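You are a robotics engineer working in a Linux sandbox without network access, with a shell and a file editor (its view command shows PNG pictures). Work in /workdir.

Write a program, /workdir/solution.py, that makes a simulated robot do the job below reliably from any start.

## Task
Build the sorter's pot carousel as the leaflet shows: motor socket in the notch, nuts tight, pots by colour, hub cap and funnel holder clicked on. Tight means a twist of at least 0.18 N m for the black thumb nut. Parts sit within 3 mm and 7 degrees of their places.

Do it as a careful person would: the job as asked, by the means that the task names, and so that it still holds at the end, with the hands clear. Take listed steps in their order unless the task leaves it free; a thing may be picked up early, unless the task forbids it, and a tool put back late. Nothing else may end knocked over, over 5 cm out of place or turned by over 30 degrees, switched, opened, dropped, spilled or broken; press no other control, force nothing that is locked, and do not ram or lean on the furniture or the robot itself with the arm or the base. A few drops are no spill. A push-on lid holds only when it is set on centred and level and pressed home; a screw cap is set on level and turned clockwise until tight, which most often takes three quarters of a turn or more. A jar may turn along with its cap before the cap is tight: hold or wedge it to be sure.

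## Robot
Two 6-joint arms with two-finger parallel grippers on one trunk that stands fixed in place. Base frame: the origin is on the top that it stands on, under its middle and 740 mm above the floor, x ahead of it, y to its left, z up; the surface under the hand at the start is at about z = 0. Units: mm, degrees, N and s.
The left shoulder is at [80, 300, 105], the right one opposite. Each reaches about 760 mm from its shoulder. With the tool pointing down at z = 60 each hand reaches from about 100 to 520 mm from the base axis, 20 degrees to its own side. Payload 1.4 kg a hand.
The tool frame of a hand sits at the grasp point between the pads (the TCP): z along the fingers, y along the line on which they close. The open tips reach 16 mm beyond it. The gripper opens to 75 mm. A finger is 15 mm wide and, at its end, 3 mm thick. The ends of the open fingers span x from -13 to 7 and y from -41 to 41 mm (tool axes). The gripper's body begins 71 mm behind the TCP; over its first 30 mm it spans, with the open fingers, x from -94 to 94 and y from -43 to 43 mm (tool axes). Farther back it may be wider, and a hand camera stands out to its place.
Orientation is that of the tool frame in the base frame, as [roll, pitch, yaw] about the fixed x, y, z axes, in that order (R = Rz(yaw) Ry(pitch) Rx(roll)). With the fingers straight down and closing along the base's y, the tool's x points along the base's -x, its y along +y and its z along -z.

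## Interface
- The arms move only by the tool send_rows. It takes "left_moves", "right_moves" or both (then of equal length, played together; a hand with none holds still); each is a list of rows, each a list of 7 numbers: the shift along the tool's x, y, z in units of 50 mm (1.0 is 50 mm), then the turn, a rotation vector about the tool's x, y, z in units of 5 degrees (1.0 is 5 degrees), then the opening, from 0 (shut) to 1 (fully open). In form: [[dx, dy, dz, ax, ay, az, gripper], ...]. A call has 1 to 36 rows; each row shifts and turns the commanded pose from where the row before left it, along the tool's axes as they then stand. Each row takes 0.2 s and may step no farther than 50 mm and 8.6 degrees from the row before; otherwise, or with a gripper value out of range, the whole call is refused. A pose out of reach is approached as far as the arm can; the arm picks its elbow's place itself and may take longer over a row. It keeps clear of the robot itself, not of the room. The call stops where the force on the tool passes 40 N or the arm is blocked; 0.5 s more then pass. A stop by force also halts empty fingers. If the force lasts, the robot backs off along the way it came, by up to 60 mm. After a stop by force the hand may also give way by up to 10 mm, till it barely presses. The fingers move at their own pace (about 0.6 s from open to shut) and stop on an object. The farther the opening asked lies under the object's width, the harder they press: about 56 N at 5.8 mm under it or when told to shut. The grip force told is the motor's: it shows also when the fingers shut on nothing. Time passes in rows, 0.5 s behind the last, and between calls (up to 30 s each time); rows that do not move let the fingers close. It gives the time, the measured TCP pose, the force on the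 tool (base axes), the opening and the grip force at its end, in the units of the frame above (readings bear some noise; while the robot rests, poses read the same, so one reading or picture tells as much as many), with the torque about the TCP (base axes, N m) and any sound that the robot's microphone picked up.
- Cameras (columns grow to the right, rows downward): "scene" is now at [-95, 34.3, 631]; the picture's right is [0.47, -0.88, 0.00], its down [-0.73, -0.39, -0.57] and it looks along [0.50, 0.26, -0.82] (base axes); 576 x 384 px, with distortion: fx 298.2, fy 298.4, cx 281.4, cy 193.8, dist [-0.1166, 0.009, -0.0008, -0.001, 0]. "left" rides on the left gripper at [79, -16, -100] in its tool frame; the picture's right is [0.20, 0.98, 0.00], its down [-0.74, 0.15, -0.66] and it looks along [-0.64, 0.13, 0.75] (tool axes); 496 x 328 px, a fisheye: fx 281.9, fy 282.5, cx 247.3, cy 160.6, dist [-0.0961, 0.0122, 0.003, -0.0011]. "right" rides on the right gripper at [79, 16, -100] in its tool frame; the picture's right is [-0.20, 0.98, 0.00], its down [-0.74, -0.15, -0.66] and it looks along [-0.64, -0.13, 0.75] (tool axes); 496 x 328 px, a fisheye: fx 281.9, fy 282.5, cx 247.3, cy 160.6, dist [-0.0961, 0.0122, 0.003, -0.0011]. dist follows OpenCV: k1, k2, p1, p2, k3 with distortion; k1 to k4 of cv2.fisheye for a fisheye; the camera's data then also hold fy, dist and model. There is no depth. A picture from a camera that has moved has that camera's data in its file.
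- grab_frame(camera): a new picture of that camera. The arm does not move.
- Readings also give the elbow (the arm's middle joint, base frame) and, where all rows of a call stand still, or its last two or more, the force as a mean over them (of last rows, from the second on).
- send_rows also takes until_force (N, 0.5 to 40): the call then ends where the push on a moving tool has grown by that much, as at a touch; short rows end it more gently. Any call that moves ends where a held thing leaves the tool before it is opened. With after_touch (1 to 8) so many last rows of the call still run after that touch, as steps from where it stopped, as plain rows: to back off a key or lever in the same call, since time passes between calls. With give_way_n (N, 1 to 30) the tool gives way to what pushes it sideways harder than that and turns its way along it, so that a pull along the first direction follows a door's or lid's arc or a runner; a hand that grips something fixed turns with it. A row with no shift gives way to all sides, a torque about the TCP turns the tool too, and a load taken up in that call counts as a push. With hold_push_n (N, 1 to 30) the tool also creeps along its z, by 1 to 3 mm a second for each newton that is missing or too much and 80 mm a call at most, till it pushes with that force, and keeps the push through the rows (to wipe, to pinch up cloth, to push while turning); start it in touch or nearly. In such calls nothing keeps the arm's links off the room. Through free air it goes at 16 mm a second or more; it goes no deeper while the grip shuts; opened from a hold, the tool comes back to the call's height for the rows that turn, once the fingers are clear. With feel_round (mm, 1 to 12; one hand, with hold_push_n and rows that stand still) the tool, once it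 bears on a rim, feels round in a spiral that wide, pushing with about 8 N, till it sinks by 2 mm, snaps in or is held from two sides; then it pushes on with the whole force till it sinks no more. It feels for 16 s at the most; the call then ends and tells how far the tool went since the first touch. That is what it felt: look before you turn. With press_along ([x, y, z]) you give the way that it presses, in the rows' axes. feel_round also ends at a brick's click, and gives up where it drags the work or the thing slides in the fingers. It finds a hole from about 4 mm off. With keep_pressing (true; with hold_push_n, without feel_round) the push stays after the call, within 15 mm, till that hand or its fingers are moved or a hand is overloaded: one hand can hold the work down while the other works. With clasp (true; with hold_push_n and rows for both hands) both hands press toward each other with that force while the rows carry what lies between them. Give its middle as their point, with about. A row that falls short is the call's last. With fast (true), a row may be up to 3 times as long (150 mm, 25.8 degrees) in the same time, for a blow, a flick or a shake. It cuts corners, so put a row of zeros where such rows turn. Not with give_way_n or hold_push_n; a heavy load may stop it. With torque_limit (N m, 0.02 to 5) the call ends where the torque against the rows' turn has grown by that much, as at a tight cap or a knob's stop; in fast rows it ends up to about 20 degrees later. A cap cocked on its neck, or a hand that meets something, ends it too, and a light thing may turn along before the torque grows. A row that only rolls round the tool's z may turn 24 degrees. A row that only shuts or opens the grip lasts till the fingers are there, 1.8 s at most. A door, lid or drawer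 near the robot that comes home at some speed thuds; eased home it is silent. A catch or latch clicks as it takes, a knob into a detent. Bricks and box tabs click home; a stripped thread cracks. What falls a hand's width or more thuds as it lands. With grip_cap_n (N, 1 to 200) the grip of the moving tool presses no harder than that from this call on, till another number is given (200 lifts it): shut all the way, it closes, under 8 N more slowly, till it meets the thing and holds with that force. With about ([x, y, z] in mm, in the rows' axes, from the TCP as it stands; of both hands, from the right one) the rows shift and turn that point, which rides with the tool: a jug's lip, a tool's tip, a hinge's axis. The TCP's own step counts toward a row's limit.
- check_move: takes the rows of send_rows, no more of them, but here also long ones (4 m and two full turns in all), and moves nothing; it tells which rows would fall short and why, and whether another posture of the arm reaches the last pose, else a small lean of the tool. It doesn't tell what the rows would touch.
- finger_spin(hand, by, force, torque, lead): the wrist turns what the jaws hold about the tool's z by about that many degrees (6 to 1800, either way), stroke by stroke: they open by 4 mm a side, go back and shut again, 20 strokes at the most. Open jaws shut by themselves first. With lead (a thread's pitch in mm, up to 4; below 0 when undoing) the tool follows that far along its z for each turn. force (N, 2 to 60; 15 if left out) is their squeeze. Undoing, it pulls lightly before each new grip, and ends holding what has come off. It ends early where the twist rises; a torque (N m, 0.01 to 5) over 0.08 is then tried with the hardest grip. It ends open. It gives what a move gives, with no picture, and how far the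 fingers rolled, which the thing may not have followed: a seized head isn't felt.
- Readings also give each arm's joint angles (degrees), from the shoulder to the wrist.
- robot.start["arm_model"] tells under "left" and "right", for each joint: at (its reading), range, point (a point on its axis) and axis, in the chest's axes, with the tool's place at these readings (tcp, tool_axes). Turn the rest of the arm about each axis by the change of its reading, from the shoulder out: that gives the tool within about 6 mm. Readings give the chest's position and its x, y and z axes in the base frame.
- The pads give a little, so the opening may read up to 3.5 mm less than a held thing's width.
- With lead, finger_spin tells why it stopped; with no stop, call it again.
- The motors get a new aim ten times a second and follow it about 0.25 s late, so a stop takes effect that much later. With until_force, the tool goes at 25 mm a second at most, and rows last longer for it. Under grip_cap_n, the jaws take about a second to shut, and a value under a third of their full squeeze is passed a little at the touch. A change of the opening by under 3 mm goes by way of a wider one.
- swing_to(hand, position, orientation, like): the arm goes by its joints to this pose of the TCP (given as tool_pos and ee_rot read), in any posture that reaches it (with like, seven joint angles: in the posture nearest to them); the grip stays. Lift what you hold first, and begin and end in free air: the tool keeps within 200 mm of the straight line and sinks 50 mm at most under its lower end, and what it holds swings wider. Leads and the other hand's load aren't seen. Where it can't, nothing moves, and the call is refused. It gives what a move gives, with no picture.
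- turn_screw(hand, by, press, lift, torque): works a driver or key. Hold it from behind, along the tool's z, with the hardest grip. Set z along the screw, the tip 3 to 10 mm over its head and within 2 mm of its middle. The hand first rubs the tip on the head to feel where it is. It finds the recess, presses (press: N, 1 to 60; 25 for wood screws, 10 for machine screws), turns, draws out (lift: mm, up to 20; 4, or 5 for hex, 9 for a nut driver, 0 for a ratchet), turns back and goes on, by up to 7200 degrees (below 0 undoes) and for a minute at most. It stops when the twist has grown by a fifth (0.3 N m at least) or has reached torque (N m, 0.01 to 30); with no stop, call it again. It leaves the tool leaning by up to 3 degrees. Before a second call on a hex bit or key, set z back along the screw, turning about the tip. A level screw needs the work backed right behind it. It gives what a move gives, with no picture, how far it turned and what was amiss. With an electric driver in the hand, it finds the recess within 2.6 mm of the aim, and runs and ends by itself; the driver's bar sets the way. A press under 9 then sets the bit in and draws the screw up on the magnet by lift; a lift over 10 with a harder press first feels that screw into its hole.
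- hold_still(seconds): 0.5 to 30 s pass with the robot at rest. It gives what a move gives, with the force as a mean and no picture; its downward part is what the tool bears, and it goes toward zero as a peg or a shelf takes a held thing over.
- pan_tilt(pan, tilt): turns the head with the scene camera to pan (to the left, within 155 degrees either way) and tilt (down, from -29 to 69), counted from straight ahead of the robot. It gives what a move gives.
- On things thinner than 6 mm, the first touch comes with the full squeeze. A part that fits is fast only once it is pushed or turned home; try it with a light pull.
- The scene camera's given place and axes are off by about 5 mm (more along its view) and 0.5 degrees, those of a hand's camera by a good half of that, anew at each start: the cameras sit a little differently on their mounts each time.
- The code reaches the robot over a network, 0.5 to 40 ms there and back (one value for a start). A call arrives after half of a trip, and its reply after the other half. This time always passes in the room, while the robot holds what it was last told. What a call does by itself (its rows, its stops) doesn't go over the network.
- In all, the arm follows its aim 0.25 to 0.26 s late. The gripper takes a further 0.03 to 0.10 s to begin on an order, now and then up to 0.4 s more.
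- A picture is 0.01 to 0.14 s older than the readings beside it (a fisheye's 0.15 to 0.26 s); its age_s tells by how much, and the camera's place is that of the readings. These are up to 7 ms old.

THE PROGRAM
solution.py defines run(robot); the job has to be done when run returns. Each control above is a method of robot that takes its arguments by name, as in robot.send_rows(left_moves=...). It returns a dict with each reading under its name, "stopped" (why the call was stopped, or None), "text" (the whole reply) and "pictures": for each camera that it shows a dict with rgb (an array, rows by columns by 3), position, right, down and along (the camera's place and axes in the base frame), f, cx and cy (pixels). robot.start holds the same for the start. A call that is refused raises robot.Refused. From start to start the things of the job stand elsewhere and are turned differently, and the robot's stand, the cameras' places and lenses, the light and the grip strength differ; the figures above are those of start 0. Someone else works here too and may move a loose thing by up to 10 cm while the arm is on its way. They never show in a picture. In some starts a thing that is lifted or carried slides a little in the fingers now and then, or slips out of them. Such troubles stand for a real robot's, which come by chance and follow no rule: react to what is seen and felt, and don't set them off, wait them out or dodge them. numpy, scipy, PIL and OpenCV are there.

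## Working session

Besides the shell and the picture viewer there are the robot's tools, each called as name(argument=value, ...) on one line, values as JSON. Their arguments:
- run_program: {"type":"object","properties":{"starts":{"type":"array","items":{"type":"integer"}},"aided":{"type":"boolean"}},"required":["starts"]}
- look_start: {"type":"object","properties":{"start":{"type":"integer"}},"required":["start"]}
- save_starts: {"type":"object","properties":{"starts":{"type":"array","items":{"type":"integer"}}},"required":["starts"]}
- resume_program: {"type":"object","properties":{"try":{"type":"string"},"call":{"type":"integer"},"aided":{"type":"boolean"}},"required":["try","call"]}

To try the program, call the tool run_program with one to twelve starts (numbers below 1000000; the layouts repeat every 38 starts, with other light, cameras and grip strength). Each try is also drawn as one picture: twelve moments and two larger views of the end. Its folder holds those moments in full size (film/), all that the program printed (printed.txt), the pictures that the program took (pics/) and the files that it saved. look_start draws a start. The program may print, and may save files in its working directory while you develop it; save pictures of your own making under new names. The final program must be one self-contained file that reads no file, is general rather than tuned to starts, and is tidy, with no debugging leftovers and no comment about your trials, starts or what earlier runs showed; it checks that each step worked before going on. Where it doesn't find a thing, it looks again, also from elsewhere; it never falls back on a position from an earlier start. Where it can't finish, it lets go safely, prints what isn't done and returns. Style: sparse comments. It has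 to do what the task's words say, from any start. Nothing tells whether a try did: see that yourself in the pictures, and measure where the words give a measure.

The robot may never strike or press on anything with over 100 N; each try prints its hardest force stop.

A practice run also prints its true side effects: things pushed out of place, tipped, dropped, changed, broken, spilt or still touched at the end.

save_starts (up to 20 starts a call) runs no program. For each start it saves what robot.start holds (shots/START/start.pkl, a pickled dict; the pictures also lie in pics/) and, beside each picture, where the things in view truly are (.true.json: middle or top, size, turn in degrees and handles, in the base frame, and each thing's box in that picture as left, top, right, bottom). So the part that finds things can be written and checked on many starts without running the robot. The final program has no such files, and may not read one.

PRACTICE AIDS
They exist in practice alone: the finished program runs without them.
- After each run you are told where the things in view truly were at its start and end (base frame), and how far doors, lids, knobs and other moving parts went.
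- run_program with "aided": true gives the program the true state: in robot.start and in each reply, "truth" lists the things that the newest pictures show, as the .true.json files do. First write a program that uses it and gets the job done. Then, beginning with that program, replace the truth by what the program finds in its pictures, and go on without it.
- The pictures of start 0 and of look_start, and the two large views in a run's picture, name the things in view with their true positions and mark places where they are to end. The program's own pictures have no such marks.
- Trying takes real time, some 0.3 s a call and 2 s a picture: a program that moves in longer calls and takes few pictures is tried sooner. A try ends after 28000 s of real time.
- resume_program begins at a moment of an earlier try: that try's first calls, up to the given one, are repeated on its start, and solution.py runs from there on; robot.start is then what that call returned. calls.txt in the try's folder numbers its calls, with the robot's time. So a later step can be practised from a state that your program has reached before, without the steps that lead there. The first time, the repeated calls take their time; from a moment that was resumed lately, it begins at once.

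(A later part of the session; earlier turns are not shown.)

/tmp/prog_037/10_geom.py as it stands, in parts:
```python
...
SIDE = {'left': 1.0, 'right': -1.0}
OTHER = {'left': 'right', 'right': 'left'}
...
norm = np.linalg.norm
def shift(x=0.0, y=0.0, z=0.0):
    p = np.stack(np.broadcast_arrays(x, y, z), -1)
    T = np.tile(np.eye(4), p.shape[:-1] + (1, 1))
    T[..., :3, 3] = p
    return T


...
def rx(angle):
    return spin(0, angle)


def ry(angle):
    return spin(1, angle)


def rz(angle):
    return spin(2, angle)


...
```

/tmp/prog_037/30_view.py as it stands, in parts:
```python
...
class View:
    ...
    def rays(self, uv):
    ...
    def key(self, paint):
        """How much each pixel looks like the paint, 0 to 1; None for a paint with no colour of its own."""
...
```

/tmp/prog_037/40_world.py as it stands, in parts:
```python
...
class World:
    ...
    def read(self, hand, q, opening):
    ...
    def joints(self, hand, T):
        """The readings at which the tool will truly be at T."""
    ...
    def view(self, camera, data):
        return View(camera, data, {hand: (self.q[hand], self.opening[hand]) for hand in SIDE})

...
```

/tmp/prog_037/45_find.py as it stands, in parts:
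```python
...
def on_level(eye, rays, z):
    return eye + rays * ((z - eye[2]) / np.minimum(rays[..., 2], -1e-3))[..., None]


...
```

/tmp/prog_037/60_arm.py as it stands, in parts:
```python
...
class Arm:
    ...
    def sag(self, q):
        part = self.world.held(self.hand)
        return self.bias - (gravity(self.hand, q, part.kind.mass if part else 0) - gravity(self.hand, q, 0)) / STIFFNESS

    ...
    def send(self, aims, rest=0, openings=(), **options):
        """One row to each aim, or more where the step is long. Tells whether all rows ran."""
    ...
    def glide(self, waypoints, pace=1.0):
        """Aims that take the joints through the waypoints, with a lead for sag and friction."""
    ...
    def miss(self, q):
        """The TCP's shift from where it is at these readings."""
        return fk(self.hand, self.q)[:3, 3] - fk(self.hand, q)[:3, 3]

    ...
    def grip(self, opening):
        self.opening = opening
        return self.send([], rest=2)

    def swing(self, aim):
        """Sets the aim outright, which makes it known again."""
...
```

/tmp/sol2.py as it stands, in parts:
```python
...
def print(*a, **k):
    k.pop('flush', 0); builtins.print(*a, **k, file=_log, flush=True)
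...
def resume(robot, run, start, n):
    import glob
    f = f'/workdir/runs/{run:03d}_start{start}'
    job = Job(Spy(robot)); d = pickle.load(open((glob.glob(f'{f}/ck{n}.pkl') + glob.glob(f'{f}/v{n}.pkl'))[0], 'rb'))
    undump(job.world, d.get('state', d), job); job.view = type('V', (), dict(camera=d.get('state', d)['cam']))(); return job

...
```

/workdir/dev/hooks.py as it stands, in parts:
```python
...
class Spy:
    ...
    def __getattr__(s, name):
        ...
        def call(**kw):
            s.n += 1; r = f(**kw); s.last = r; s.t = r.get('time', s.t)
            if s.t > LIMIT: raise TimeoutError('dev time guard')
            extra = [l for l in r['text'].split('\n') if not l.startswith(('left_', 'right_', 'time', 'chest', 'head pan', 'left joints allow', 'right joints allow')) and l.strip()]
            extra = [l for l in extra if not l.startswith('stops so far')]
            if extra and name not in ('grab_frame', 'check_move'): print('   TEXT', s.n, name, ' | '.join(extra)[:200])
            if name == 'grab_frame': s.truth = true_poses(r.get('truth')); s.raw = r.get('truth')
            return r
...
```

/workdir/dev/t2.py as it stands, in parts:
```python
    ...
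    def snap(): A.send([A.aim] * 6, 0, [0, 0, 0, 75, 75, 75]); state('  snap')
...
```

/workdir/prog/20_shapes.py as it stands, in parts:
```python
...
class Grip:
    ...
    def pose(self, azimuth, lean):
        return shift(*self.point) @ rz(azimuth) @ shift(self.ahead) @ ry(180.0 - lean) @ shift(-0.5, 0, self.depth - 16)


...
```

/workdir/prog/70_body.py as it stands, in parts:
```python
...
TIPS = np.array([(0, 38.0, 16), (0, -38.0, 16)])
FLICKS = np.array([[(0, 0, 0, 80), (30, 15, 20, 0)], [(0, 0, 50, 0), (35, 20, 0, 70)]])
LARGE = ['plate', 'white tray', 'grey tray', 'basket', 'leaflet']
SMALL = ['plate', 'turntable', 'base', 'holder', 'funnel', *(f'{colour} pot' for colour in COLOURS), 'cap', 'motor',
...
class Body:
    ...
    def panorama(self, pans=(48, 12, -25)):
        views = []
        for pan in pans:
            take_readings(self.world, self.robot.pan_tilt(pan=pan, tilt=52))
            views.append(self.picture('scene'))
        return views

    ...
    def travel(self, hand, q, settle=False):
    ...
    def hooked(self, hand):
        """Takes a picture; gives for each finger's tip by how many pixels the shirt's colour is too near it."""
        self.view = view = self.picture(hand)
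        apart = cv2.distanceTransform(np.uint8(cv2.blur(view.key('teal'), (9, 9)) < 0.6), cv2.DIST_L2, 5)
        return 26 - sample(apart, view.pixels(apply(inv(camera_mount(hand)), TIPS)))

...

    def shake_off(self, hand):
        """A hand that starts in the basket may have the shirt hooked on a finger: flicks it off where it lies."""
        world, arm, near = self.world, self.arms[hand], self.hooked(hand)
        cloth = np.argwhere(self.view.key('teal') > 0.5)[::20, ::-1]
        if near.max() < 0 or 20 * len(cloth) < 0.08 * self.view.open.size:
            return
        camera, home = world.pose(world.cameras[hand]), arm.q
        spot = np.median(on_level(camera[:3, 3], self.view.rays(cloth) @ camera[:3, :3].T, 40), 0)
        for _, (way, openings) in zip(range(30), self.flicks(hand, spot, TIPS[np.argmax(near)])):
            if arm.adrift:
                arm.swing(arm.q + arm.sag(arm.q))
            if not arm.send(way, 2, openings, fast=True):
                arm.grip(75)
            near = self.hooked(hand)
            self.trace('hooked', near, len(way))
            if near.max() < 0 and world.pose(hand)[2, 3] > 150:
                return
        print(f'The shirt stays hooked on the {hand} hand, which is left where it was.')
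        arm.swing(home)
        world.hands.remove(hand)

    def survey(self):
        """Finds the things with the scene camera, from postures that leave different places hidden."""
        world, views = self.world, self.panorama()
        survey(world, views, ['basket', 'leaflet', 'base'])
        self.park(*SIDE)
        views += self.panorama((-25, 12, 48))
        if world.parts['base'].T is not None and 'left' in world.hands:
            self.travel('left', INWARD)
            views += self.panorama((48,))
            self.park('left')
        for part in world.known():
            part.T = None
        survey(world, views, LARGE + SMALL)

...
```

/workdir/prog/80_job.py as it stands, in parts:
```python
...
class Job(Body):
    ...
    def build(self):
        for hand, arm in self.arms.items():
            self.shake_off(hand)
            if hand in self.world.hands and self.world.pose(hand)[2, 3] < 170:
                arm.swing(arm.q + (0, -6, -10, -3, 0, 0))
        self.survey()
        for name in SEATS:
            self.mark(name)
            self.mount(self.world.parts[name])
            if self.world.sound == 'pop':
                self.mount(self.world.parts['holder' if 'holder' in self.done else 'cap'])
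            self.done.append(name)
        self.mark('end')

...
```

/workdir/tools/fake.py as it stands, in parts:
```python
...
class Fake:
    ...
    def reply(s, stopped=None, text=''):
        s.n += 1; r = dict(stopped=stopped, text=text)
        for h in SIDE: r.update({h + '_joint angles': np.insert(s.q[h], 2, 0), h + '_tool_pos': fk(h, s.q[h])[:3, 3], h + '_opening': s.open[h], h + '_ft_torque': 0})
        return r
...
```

```bash
cd /workdir; export OMP_NUM_THREADS=1 OPENBLAS_NUM_THREADS=1; python3 - <<'E'
s=open('prog/70_body.py').read()
a=s.index("    def shake_off(self, hand):"); b=s.index("    def survey(self):")
new='''    def pull_off(self, hand, spot, tip):
        """The other hand holds the shirt under the hooked finger, which pulls away from it while the jaws snap."""
        world, other, s = self.world, OTHER[hand], SIDE[hand]
        arm, helper, top = self.arms[hand], self.arms[other], shift(spot[0] - 18, spot[1], 215)
        k, bearing = np.array([0, 0.5, 1, 1.4]), np.degrees(np.arctan2(spot[1] + 300 * s, spot[0] - 78))
        poses = top @ shift(20 * k, 85 * s * k, 85 * k) @ rx(-s * (25 + 11 * k)) @ ry(155 - 18 * k) @ shift(*-tip)
        loose, *taut = (world.joints(hand, T) for T in poses)
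        pinch = top @ shift(0, 0, -58) @ rz(bearing) @ ry(108) @ shift(0, 0, 8)
        before, beside = helper.q, world.joints(other, shift(0, 0, 30) @ pinch @ shift(0, 0, -110))
        survey(world, self.panorama(), FIRST)
        self.travel(other, beside)
        arm.send(arm.glide([loose]), rest=1)
        if helper.send(helper.glide([world.joints(other, pinch)]), rest=1) and helper.grip(0):
            arm.send(arm.glide(taut, 1.3), rest=2)
            for _ in range(4):
                self.trace('pulled', norm(arm.miss(taut[-1])), arm.reply[hand + '_wrist_force'])
                if norm(arm.miss(taut[-1])) > 25:
                    arm.send([arm.aim] * 6, 0, [0] * 3 + [75] * 3)
            arm.send(arm.glide([loose], 1.3), rest=1)
        helper.grip(75)
        helper.send(helper.glide([beside]), rest=1)
        self.trace('helper', self.hooked(other))
        self.travel(other, before)

    def unhook(self, hand, spot, tip):
        """Flicks and pulls in turn until the fingers are seen to be bare. Tells whether they are."""
        arm, flicks = self.arms[hand], self.flicks(hand, spot, tip)
        calm = next(flicks)
        for attempt in range(31):
            if attempt and not attempt % 5:
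                try:
                    self.pull_off(hand, spot, tip)
                except Trouble as trouble:
                    print(f'The other hand cannot help with the shirt: {trouble}.')
            if arm.adrift:
                arm.swing(arm.q + arm.sag(arm.q))
            way, openings = next(flicks, calm) if attempt % 5 else calm
            if not arm.send(way, 2, openings, fast=True):
                arm.grip(75)
            near = self.hooked(hand)
            self.trace('hooked', near, len(way))
            if near.max() < 0 and self.world.pose(hand)[2, 3] > 150:
                return True
        return False

    def clear_hand(self, hand):
        """A hand that starts in the basket may have the shirt hooked on a finger: gets it off where it lies."""
        world, home, near = self.world, self.arms[hand].q, self.hooked(hand)
        cloth = np.argwhere(self.view.key('teal') > 0.5)[::20, ::-1]
        if near.max() > 0 and 20 * len(cloth) > 0.08 * self.view.open.size:
            camera = world.pose(world.cameras[hand])
            spot = np.median(on_level(camera[:3, 3], self.view.rays(cloth) @ camera[:3, :3].T, 40), 0)
            if not self.unhook(hand, spot, TIPS[np.argmax(near)]):
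                print(f'The shirt stays hooked on the {hand} hand, which is left where it was.')
                self.arms[hand].swing(home)
                world.hands.remove(hand)

'''
s=s[:a]+new+s[b:]
s=s.replace("survey(world, views, ['basket', 'leaflet', 'base'])","survey(world, views, FIRST)")
s=s.replace("LARGE = [","FIRST = ['basket', 'leaflet', 'base']\nLARGE = [")
open('prog/70_body.py','w').write(s)
s=open('prog/80_job.py').read(); s=s.replace("self.shake_off(hand)","self.clear_hand(hand)"); open('prog/80_job.py','w').write(s)
E
grep -n "def shift" -A8 prog/10_geom.py; sed -n '/^def find/,/^def survey/p' prog/45_find.py; grep -n "shake_off\|hooked" tools/fake.py
cat > dev/t3.py <<'E'
def run(robot):
    t0 = time.time(); job = resume(robot, 37, 177, 14); w = job.world
    spot = np.array([382., -249, 40]); arm = job.arms['right']
    job.pull_off('right', spot, TIPS[0])
    way, openings = next(job.flicks('right', spot, TIPS[0]))
    arm.send(way, 2, openings, fast=True)
    builtins.print(job.hooked('right'), time.time() - t0); builtins.print(open('log.txt').read()[-900:])
E
./mk hooks t3; python3 tools/names.py | tail -5
```

```text
17:def shift(x=0.0, y=0.0, z=0.0):
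18-    p = np.stack(np.broadcast_arrays(x, y, z), -1)
19-    T = np.tile(np.eye(4), p.shape[:-1] + (1, 1))
20-    T[..., :3, 3] = p
21-    return T
22-
23-
24-def spin(axis, angle):
25-    a, i, j = np.radians(angle), (axis + 1) % 3, (axis + 2) % 3
def find_by_rim(world, views, part, allowed, step=3.0):
    """Scores and poses for a thing with no colour of its own, by its rim among the edges."""
    planes, loop, offset, yaws = RIMS[sort_of(part)]
    found, n = [], int(norm(loop, axis=1).max() / step) + 4
    for plane in planes:
        grid, cosine, sine, saturation, seen = edge_chart(world, views, plane, step)
        places = apply(plane, grid + offset[:3, 3])
        coloured = cv2.blur(ramp(saturation, 0.18, 0.32) * seen, (n, n)) / (cv2.blur(seen, (n, n)) + 0.01)
        fitting = allowed(places) * (np.abs(places[..., 2]) < 15) * (1 - 0.6 * ramp(coloured, 0.45, 0.85))
        for yaw in yaws:
            A, sides = apply(rz(yaw), loop)[:, :2] / step, np.zeros((4, 2 * n + 1, 2 * n + 1, 3), np.float32)
            for a, b in zip(A, np.roll(A, 1, 0)):
                x, y = unit(b - a)
                cv2.line(sides[round(np.arctan2(y, x) * 2 / np.pi) % 4], *np.round([a + n, b + n]).astype(int).tolist(),
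                         (y * y - x * x, -2 * x * y, 1))
            scores = []
            for side in sides:
                c, s, shown = (cv2.filter2D(chart, -1, blur(side[..., k], 0.9) / side[..., 2].sum(), borderType=cv2.BORDER_CONSTANT)
                               for k, chart in enumerate((cosine, sine, seen)))
                scores.append((c + s + 0.05) / (0.25 + 0.8 * shown))
            score = (np.mean(scores, 0) + np.min(scores, 0)) / 2 * fitting
            for _ in range(3):
                at = np.unravel_index(np.argmax(score), score.shape)
                found.append((score[at], plane @ shift(*grid[at]) @ rz(yaw) @ offset))
                score[norm(grid - grid[at], axis=2) < 130] = 0
    return sorted(found, key=lambda f: -f[0])


class Patch:
    """A small square picture of a paint's key round a point in the room, less what known things account for."""
    SIZE, MORE = 20, 12

    def __init__(self, world, view, scene, paint, point, reach):
        self.camera, self.paint = world.pose(world.camera(view)), PAINTS.index(paint)
        centre = apply(inv(self.camera), point)
        step = max(reach / norm(centre) / (self.SIZE - 5), 0.5 / view.f[0])
        right = unit(np.cross((0, 1, 0), centre))
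        grid = np.arange(-self.SIZE - self.MORE, self.SIZE + self.MORE + 1) * step
        self.rays = unit(unit(centre) + grid[None, :, None] * right + grid[:, None, None] * np.cross(unit(centre), right))
        uv, self.soft = view.pixels(self.rays), max(1 / (step * view.f[0]), 0.6)
        dist, paints = (a.reshape(uv.shape[:2]) for a in cast(scene, self.rays.reshape(-1, 3))[:2])
        taken = cv2.dilate((paints == self.paint).astype(np.uint8), np.ones((3, 3)), iterations=int(2 * self.soft + 1))
        self.valid = view.shows(uv) & (dist > norm(centre) - 0.5 * reach) & (taken == 0)
        self.key = sample(view.key(paint), np.clip(uv, -9, 999)) * self.valid

    def match(self, shape, T, slide):
        """How well the shape's paint covers the key, slid by up to so many cells; its share in sight; the ray there."""
        rays = self.rays[self.MORE:-self.MORE, self.MORE:-self.MORE]
        dist, paints = cast([(shape, inv(self.camera) @ T)], rays.reshape(-1, 3))[:2]
        painted = (paints == self.paint).reshape(rays.shape[:2])
        model, around = blur(painted, self.soft), 0.5 + 0.5 * (blur(painted, 2 + self.soft) > 0.04)
        cut = slice(self.MORE - slide, len(self.key) - self.MORE + slide)
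        key, valid = self.key[cut, cut], self.valid[cut, cut]
        both, shown = correlate(key, model), np.maximum(correlate(valid, model ** 2), 0) + 1e-3
        share = shown / ((model ** 2).sum() + 0.01)
        score = both / np.sqrt(shown * (np.maximum(correlate(key ** 2, around), 0) + 1e-3)) * ramp(both / shown, 0.1, 0.45)
        i, j = np.unravel_index(np.argmax(score * ramp(share, 0.1, 0.6)), score.shape)
        ray = self.camera[:3, :3] @ self.rays[self.SIZE + self.MORE - slide + i, self.SIZE + self.MORE - slide + j]
        return score[i, j], min(share[i, j], 1.0), ray


def blobs(view, camera, scene, paint, height, reach, allowed):
    """Points at a height in the room where a paint stands out on about the right scale, and nothing known explains it."""
    key = blur(view.key(paint) * view.open, 0.8)
    uv = 2 * np.argwhere(key[::2, ::2] > 0.25)[:, ::-1]
    uv, sums = uv[::1 + len(uv) // 6000], cv2.integral(key)
    rays = view.rays(uv)
    points = on_level(camera[:3, 3], rays @ camera[:3, :3].T, height)
    away, (dist, paints) = norm(points - camera[:3, 3], axis=1), cast(scene, rays)[:2]

    def mean(radius):
        (u0, v0), (u1, v1) = (np.clip(uv + s * (radius * view.f[0] / away + 1)[:, None], 0, (view.w, view.h)).astype(int).T for s in (-1, 1))
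        return (sums[v1, u1] - sums[v0, u1] - sums[v1, u0] + sums[v0, u0]) / np.maximum((u1 - u0) * (v1 - v0), 1)

    worth = key[uv[:, 1], uv[:, 0]] * (mean(0.5 * reach) - mean(1.8 * reach)) / (mean(0.5 * reach) + 0.1)
    worth *= allowed(points) & (dist > away - reach / 2) & (paints != PAINTS.index(paint))
    for _ in range(8):
        if worth.max(initial=0) > 0.1:
            yield points[np.argmax(worth)]
            worth[norm(points - points[np.argmax(worth)], axis=1) < max(reach, 25)] = 0


def find_by_paint(world, views, part, shape, allowed):
    """Scores and poses for a coloured part: tries its ways to rest on each blob, then checks them in all views."""
    paint, found = part.kind.paint, []
    painted = shape.faces[shape.paint == PAINTS.index(paint)].reshape(-1, 3)
    anchor = (painted.min(0) + painted.max(0)) / 2
    reach = norm(painted - anchor, axis=1).max()
    step = {0: 360, 1: 12, 2: 12}.get(part.kind.turns)
    rests = [resting(shape, rz(yaw) @ ry(lean) @ shift(*-anchor), 0)
             for lean, step in RESTS.get(part.name, [(0, step)]) for yaw in range(0, 360 // (part.kind.turns or 1), step)]
    height = np.mean([apply(T, anchor)[2] for T in rests])
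    scenes = [world.scene(view, world.family(part)) for view in views]
    for view, scene in zip(views, scenes):
        camera = world.pose(world.camera(view))
        for seed in blobs(view, camera, scene, paint, height + 2, reach, allowed):
            patch, eye, matches = Patch(world, view, scene, paint, seed, reach), camera[:3, 3], []
            for T in rests:
                at = apply(T, anchor)
                floor = floor_at(world, on_level(eye, seed - eye, at[2] + 6), part)[0]
                score, share, ray = patch.match(shape, shift(*on_level(eye, seed - eye, at[2] + floor) - at) @ T, Patch.MORE)
                floor = floor_at(world, on_level(eye, ray, at[2] + 6), part)[0]
                matches.append((score * ramp(share, 0.1, 0.6), shift(*on_level(eye, ray, at[2] + floor) - at) @ T))
            found += sorted(matches, key=lambda f: -f[0])[:5]
    checked = []
    for first, T in distinct(sorted(found, key=lambda f: -f[0])[:60])[:12]:
        score, share = np.array([Patch(world, view, scene, paint, apply(T, anchor), reach).match(shape, T, 5)[:2]
                                 for view, scene in zip(views, scenes)]).T
        checked.append(((first * 0.5 + score @ share ** 2) / (0.55 + share @ share), T))
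    return sorted(checked, key=lambda f: -f[0])


def distinct(found):
    kept = []
    for score, T in found:
        if all(norm(untwist(inv(other) @ T)) > 11 for _, other in kept):
            kept.append((score, T))
    return kept


def lie(world, part, T):
    """The likely pose of a part found at T, and its doubts: it lies flat, but may lean away from a tray's rim."""
    middle = apply(T, part.kind.shape.middle)
    floor, away = floor_at(world, middle, part)
    lean, rise = np.full(2, 5 if part.name == 'funnel' else 0.3), 6 if part.name == 'leaflet' else 0.7
    if sort_of(part) == 'nut' and norm(away) < 18:
        axis = np.cross((0, 0, 1), unit(away))
        lean, rise = 2 + np.abs(axis[:2]) * (5 if floor else 11), 1.3
        T = resting(part.kind.shape, twist(np.r_[middle, axis * (4 if floor else 16)]) @ shift(*-middle) @ T, floor)
    elif part.kind.grips and norm(away) < part.kind.shape.radius + 5:
        lean, rise = lean + 2.5, 2
    return T, np.array([9, 9, rise, *lean, 3 if part.kind.rough else 9])


def find(world, views, part, near=None, barred=(), least=1.28):
    """Looks for a part all over the views, or near a point, and enters it in the estimate. Tells whether it is there."""
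    def allowed(P):
        ok = (P[..., 0] > -40) & (P[..., 0] < 660) & (np.hypot(P[..., 0] - 60, np.abs(P[..., 1]) - 300) < 680)
        if near is not None:
            ok &= norm(P[..., :2] - near[:2], axis=-1) < 170
        for p, radius in barred:
            ok &= norm(P[..., :2] - p[:2], axis=-1) > radius
        return ok

    family = world.family(part)
    shape = joined([(p.kind.shape, np.eye(4) if p is part else world.between(part, p)[0]) for p in family])
    if part.kind.paint:
        found = distinct([f for f in find_by_paint(world, views, part, shape, allowed) if f[0] > 0.5])[:5]
    else:
        found = [f for f in find_by_rim(world, views, part, allowed)[:1] if f[0] > 0.3]
    if part.name == 'turntable':
        found = [(score + 0.25, shift(0, 0, floor_at(world, T[:3, 3])[0]) @ T) for score, T in found]
    if part.name in ('turntable', 'motor'):
        found = [(score, T @ rz(yaw)) for score, T in found[:2] for yaw in range(0, 90, 10)]
    best = (0.0, None)
    for score, T in found:
        guess, doubts = lie(world, part, T)
        R, fits = np.kron(np.eye(2), guess[:3, :3]), []
        for view in views:
            camera = world.pose(world.camera(view))
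            fit = view.refine(shape, inv(camera) @ guess, R.T @ np.diag(np.square(doubts * 0.6)) @ R, world.scene(view, family))
            fits += [(fit.count, fit.score, camera @ fit.T)] if fit and fit.count else []
        total = score + sum(count * value for count, value, _ in fits) / (sum(f[0] for f in fits) + 10)
        if total > best[0]:
            best = total, T
            count, value, fitted = max(fits, key=lambda f: f[0] * f[1] ** 3, default=(0, 0, guess))
            if value > 0.6:
                best = total, shift(*fitted[:2, 3] - guess[:2, 3], 0) @ T @ rz(heading(inv(T) @ fitted) if part.kind.turns else 0)
    total, T = best
    if total < least:
        return False
    if part.T is not None and part.name == 'motor':
        T = T @ rz(90 * np.round(heading(inv(T) @ world.pose(part)) / 90))
    world.put(part, *lie(world, part, T))
    for view in views:
        world.see(view, part)
    return True


def survey(world, views, names):
80:Body.shake_off = lambda job, *a: False
2438 solution.py
unused globals: ['all_truth', 'finger_shape', 'os', 'pot_kind', 'qfine', 'run', 'sheet', 'sys']
unused methods: []
stored, never read: ['last', 'truth']
unknown attrs: ['MORE', 'SIZE', 'min']
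```

resume_program(try="037_start177", call=14, aided=true)

```text
start 177: the program ran to its end; ended at 71 s after 21 calls; force stops 0; side effects: none; picture: runs/041_start177/film.png
truly, at the start (base frame, mm): carousel base middle [277.0, 368.0, 94.0], turned -172.0 degrees; stepper motor middle [158.0, 216.0, 49.0], turned 128.0 degrees; motor plate middle [342.0, 102.0, 15.0], turned -90.0 degrees; turntable middle [388.0, 675.0, 15.0], turned -90.0 degrees; red sorting pot middle [52.0, 630.0, 18.0], turned 61.0 degrees; yellow sorting pot middle [324.0, 526.0, 22.0], turned 119.0 degrees; green sorting pot middle [234.0, 726.0, 22.0], turned 124.0 degrees; blue sorting pot middle [107.0, 497.0, 18.0], turned -85.0 degrees; feed funnel middle [438.0, -21.0, 31.0], turned -90.0 degrees; black thumb nut middle [177.0, 60.0, 7.0], turned 126.0 degrees; black thumb nut middle [246.0, -32.0, 11.0], turned 145.0 degrees; hub cap middle [431.0, 514.0, 12.0], turned 41.0 degrees; funnel holder middle [435.0, 96.0, 14.0], turned -90.0 degrees; teal club t-shirt middle [345.0, -242.0, 37.0], its own corners (two of the hem, then the upper outer ends) [[412.0, -249.0, 6.0], [336.0, -265.0, 6.0], [315.0, -144.0, 5.0], [392.0, -316.0, 7.0]], the middle of its top edge [238.0, -192.0, 6.0], 18% lying open; shirt basket middle [340.0, -232.0, 40.0], turned 180.0 degrees; grey pot tray middle [350.0, 633.0, 5.0], turned -90.0 degrees
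truly, at the end (base frame, mm): carousel base middle [277.0, 368.0, 94.0], turned -172.0 degrees; stepper motor middle [158.0, 216.0, 49.0], turned 128.0 degrees; motor plate middle [342.0, 102.0, 15.0], turned -90.0 degrees; yellow sorting pot middle [324.0, 526.0, 22.0], turned 119.0 degrees; feed funnel middle [438.0, -21.0, 31.0], turned -90.0 degrees; black thumb nut middle [177.0, 60.0, 7.0], turned 126.0 degrees; black thumb nut middle [246.0, -32.0, 11.0], turned 145.0 degrees; hub cap middle [431.0, 514.0, 12.0], turned 41.0 degrees; funnel holder middle [435.0, 96.0, 14.0], turned -90.0 degrees; teal club t-shirt middle [350.0, -264.0, 44.0], its own corners (two of the hem, then the upper outer ends) [[410.0, -245.0, 6.0], [329.0, -242.0, 20.0], [306.0, -157.0, 5.0], [404.0, -323.0, 5.0]], the middle of its top edge [278.0, -222.0, 6.0], 16% lying open; shirt basket middle [340.0, -232.0, 40.0], turned 180.0 degrees; grey pot tray middle [350.0, 633.0, 5.0], turned -90.0 degrees; white motor tray middle [350.0, 67.0, 20.0], turned -90.0 degrees
[-16.51 -57.49] 294.94356656074524
  find basket scene [ 342. -230.   40.] yaw 0 tilt 0
  find leaflet scene [583. 350. 137.] yaw -0 tilt 27
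  find base scene [276. 367.  93.] yaw -172 tilt 0
[26] pulled 46.62 [-4.5, 17.1, -12.9]
[27] pulled 3.38 [-0.4, 1.1, -2.3]
[27] pulled 3.38 [-0.4, 1.1, -2.3]
[27] pulled 3.38 [-0.4, 1.1, -2.3]
[31] helper [-84.34 -73.48]
```

```bash
cd /workdir; export OMP_NUM_THREADS=1 OPENBLAS_NUM_THREADS=1; sed -i 's/Body.shake_off/Body.clear_hand/' tools/fake.py; cat tools/fakeall; nproc; sed -i "s/if s.t > LIMIT: raise TimeoutError('dev time guard')/if s.t > LIMIT or s.t and time.time() - T0 > 2900: raise TimeoutError('dev time guard')/" dev/hooks.py; time tools/fakeall 5 | cut -c1-150 | tail -42
```

```text
#!/bin/bash
cd /workdir; export OMP_NUM_THREADS=1 OPENBLAS_NUM_THREADS=1
(timeout 560 python3 tools/fake.py 0-18 $1 > /tmp/f1.txt 2>&1 &  timeout 560 python3 tools/fake.py 19-37 $1 > /tmp/f2.txt 2>&1; wait)
cat /tmp/f1.txt /tmp/f2.txt | sed -E 's/(mot|pla|fir|sec|cap|blu|gre|yel|red|hol|fun|tur):R(;|$) ?//g' | grep -E "${2:-.}" | cut -c1-260
1
2 12 757s cpu 11 l38; l142; <cap pinch 0.02 grip 1>
3 12 749s cpu 12 r38; r112; 
4 12 828s cpu 15 l38; l82; hol:R+; graze -4 8 row 0/5 holder back_off<set_down<advance<mount; fun:R+
5 12 800s cpu 25 l38; l142; hol:L+; <holde pinch 0.30 grip 2>
6 12 789s cpu 16 l38; l142; hol:L+
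7 12 770s cpu 24 l38; sec:R+; l135; <holde pinch 0.14 grip 2>; 
8 12 826s cpu 17 l38; l90; hol:R+; 
9 12 865s cpu 33 <first pinch 0.56 grip 0>; l38; sec:R+; l142; hol:R+; <funne pinch 0.59 grip 0>; fun:R+
10 12 804s cpu 14 l38; sec:R+; l142
11 12 747s cpu 17 l38; l142; 
12 12 826s cpu 15 l38; l142; hol:R+; graze -4 8 row 0/5 holder back_off<set_down<advance<mount
13 12 782s cpu 14 graze 4 -2 row 2/13 first nut settle<travel<approach<pick; l38; l142; hol:R+
14 12 875s cpu 27 pla:R+; graze -6 10 row 0/5 plate back_off<set_down<advance<mount; l38; sec:R+; l142; hol:R+
15 12 783s cpu 13 l38; l142; <cap pinch 0.00 grip 1>; fun:R+; graze -7 44 row 0/13 funnel travel<set_down<advance<mount
16 12 780s cpu 12 r38; r105; 
17 12 819s cpu 13 l38; l128; hol:R+; 
18 12 778s cpu 13 r38; <secon pinch 0.26 grip 0>; r142; hol:R+; 
19 12 764s cpu 12 l38; l142
20 12 754s cpu 13 r38; <secon pinch 0.26 grip 0>; r105; 
21 12 879s cpu 26 pla:R+; graze -5 10 row 2/5 plate back_off<set_down<advance<mount; l38; sec:R+; l142; fun:R+; graze -5 45 row 0/10 funnel travel<set
22 12 786s cpu 15 r38; r142; <cap pinch 0.02 grip 1>; hol:R+; 
23 12 801s cpu 15 l38; l142; hol:L+; <funne pinch 0.60 grip 0>
24 3 445s cpu 20 pla:R+; graze -5 11 row 0/5 plate back_off<set_down<advance<mount; l38; !the second nut is wedged on a tray's rim [advance>pick]; CRA
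  File "/workdir/prog/80_job.py", line 442, in build
    self.mount(self.world.parts[name])
    ~~~~~~~~~~^^^^^^^^^^^^^^^^^^^^^^^^
  File "/workdir/prog/80_job.py", line 432, in mount
    raise Trouble(f'the {part.name} could not be mounted ({troubles[-1] if troubles else "it takes too many steps"})')
Trouble: the second nut could not be mounted (the second nut is wedged on a tray's rim)
25 12 835s cpu 19 l38; l142; hol:L+; graze -5 8 row 0/5 holder back_off<set_down<advance<mount; <funne pinch 0.27 grip 0>; fun:R+
26 12 848s cpu 33 l38; r142; hol:R+; fun:R+
27 12 825s cpu 26 pla:R+; graze -6 10 row 2/5 plate back_off<set_down<advance<mount; l38; sec:R+; l142; 
28 12 742s cpu 13 l38; l142
29 12 821s cpu 28 pla:R+; graze -6 10 row 3/5 plate back_off<set_down<advance<mount; l38; l142; hol:R+; 
30 12 846s cpu 45 l38; sec:R+; l142; hol:L+; graze -5 8 row 0/5 holder back_off<set_down<advance<mount; <holde pinch 0.30 grip 2>; fun:L+
31 12 761s cpu 11 l38; l142
32 12 762s cpu 12 l38; l75
33 12 792s cpu 12 l38; l90; fun:R+; graze -7 44 row 0/14 funnel travel<set_down<advance<mount
34 12 808s cpu 14 l38; l142; hol:L+; graze -4 8 row 0/5 holder back_off<set_down<advance<mount
35 12 803s cpu 21 pla:R+; graze -6 10 row 4/5 plate back_off<set_down<advance<mount; r38; l142; hol:R+; 
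36 12 821s cpu 25 l38; sec:R+; l142; hol:L+; graze -4 8 row 0/5 holder back_off<set_down<advance<mount; <holde pinch 0.00 grip 2>
37 12 879s cpu 26 pla:R+; graze -6 10 row 4/5 plate back_off<set_down<advance<mount; l38; sec:R+; l142; hol:R+; graze -4 8 row 0/5 holder back_off<set
real	6m29.863s
user	11m31.361s
sys	0m11.002s
```

```bash
cd /workdir; head -2 /tmp/f1.txt | cut -c1-60; cp -r prog /tmp/prog_042; ./mk hooks full
```

```text
0 12 761s cpu 12 l38; l142; <funne pinch 0.50 grip 0>
1 12 775s cpu 12 l38; l142; <funne pinch 0.50 grip 0>
2448 solution.py
```

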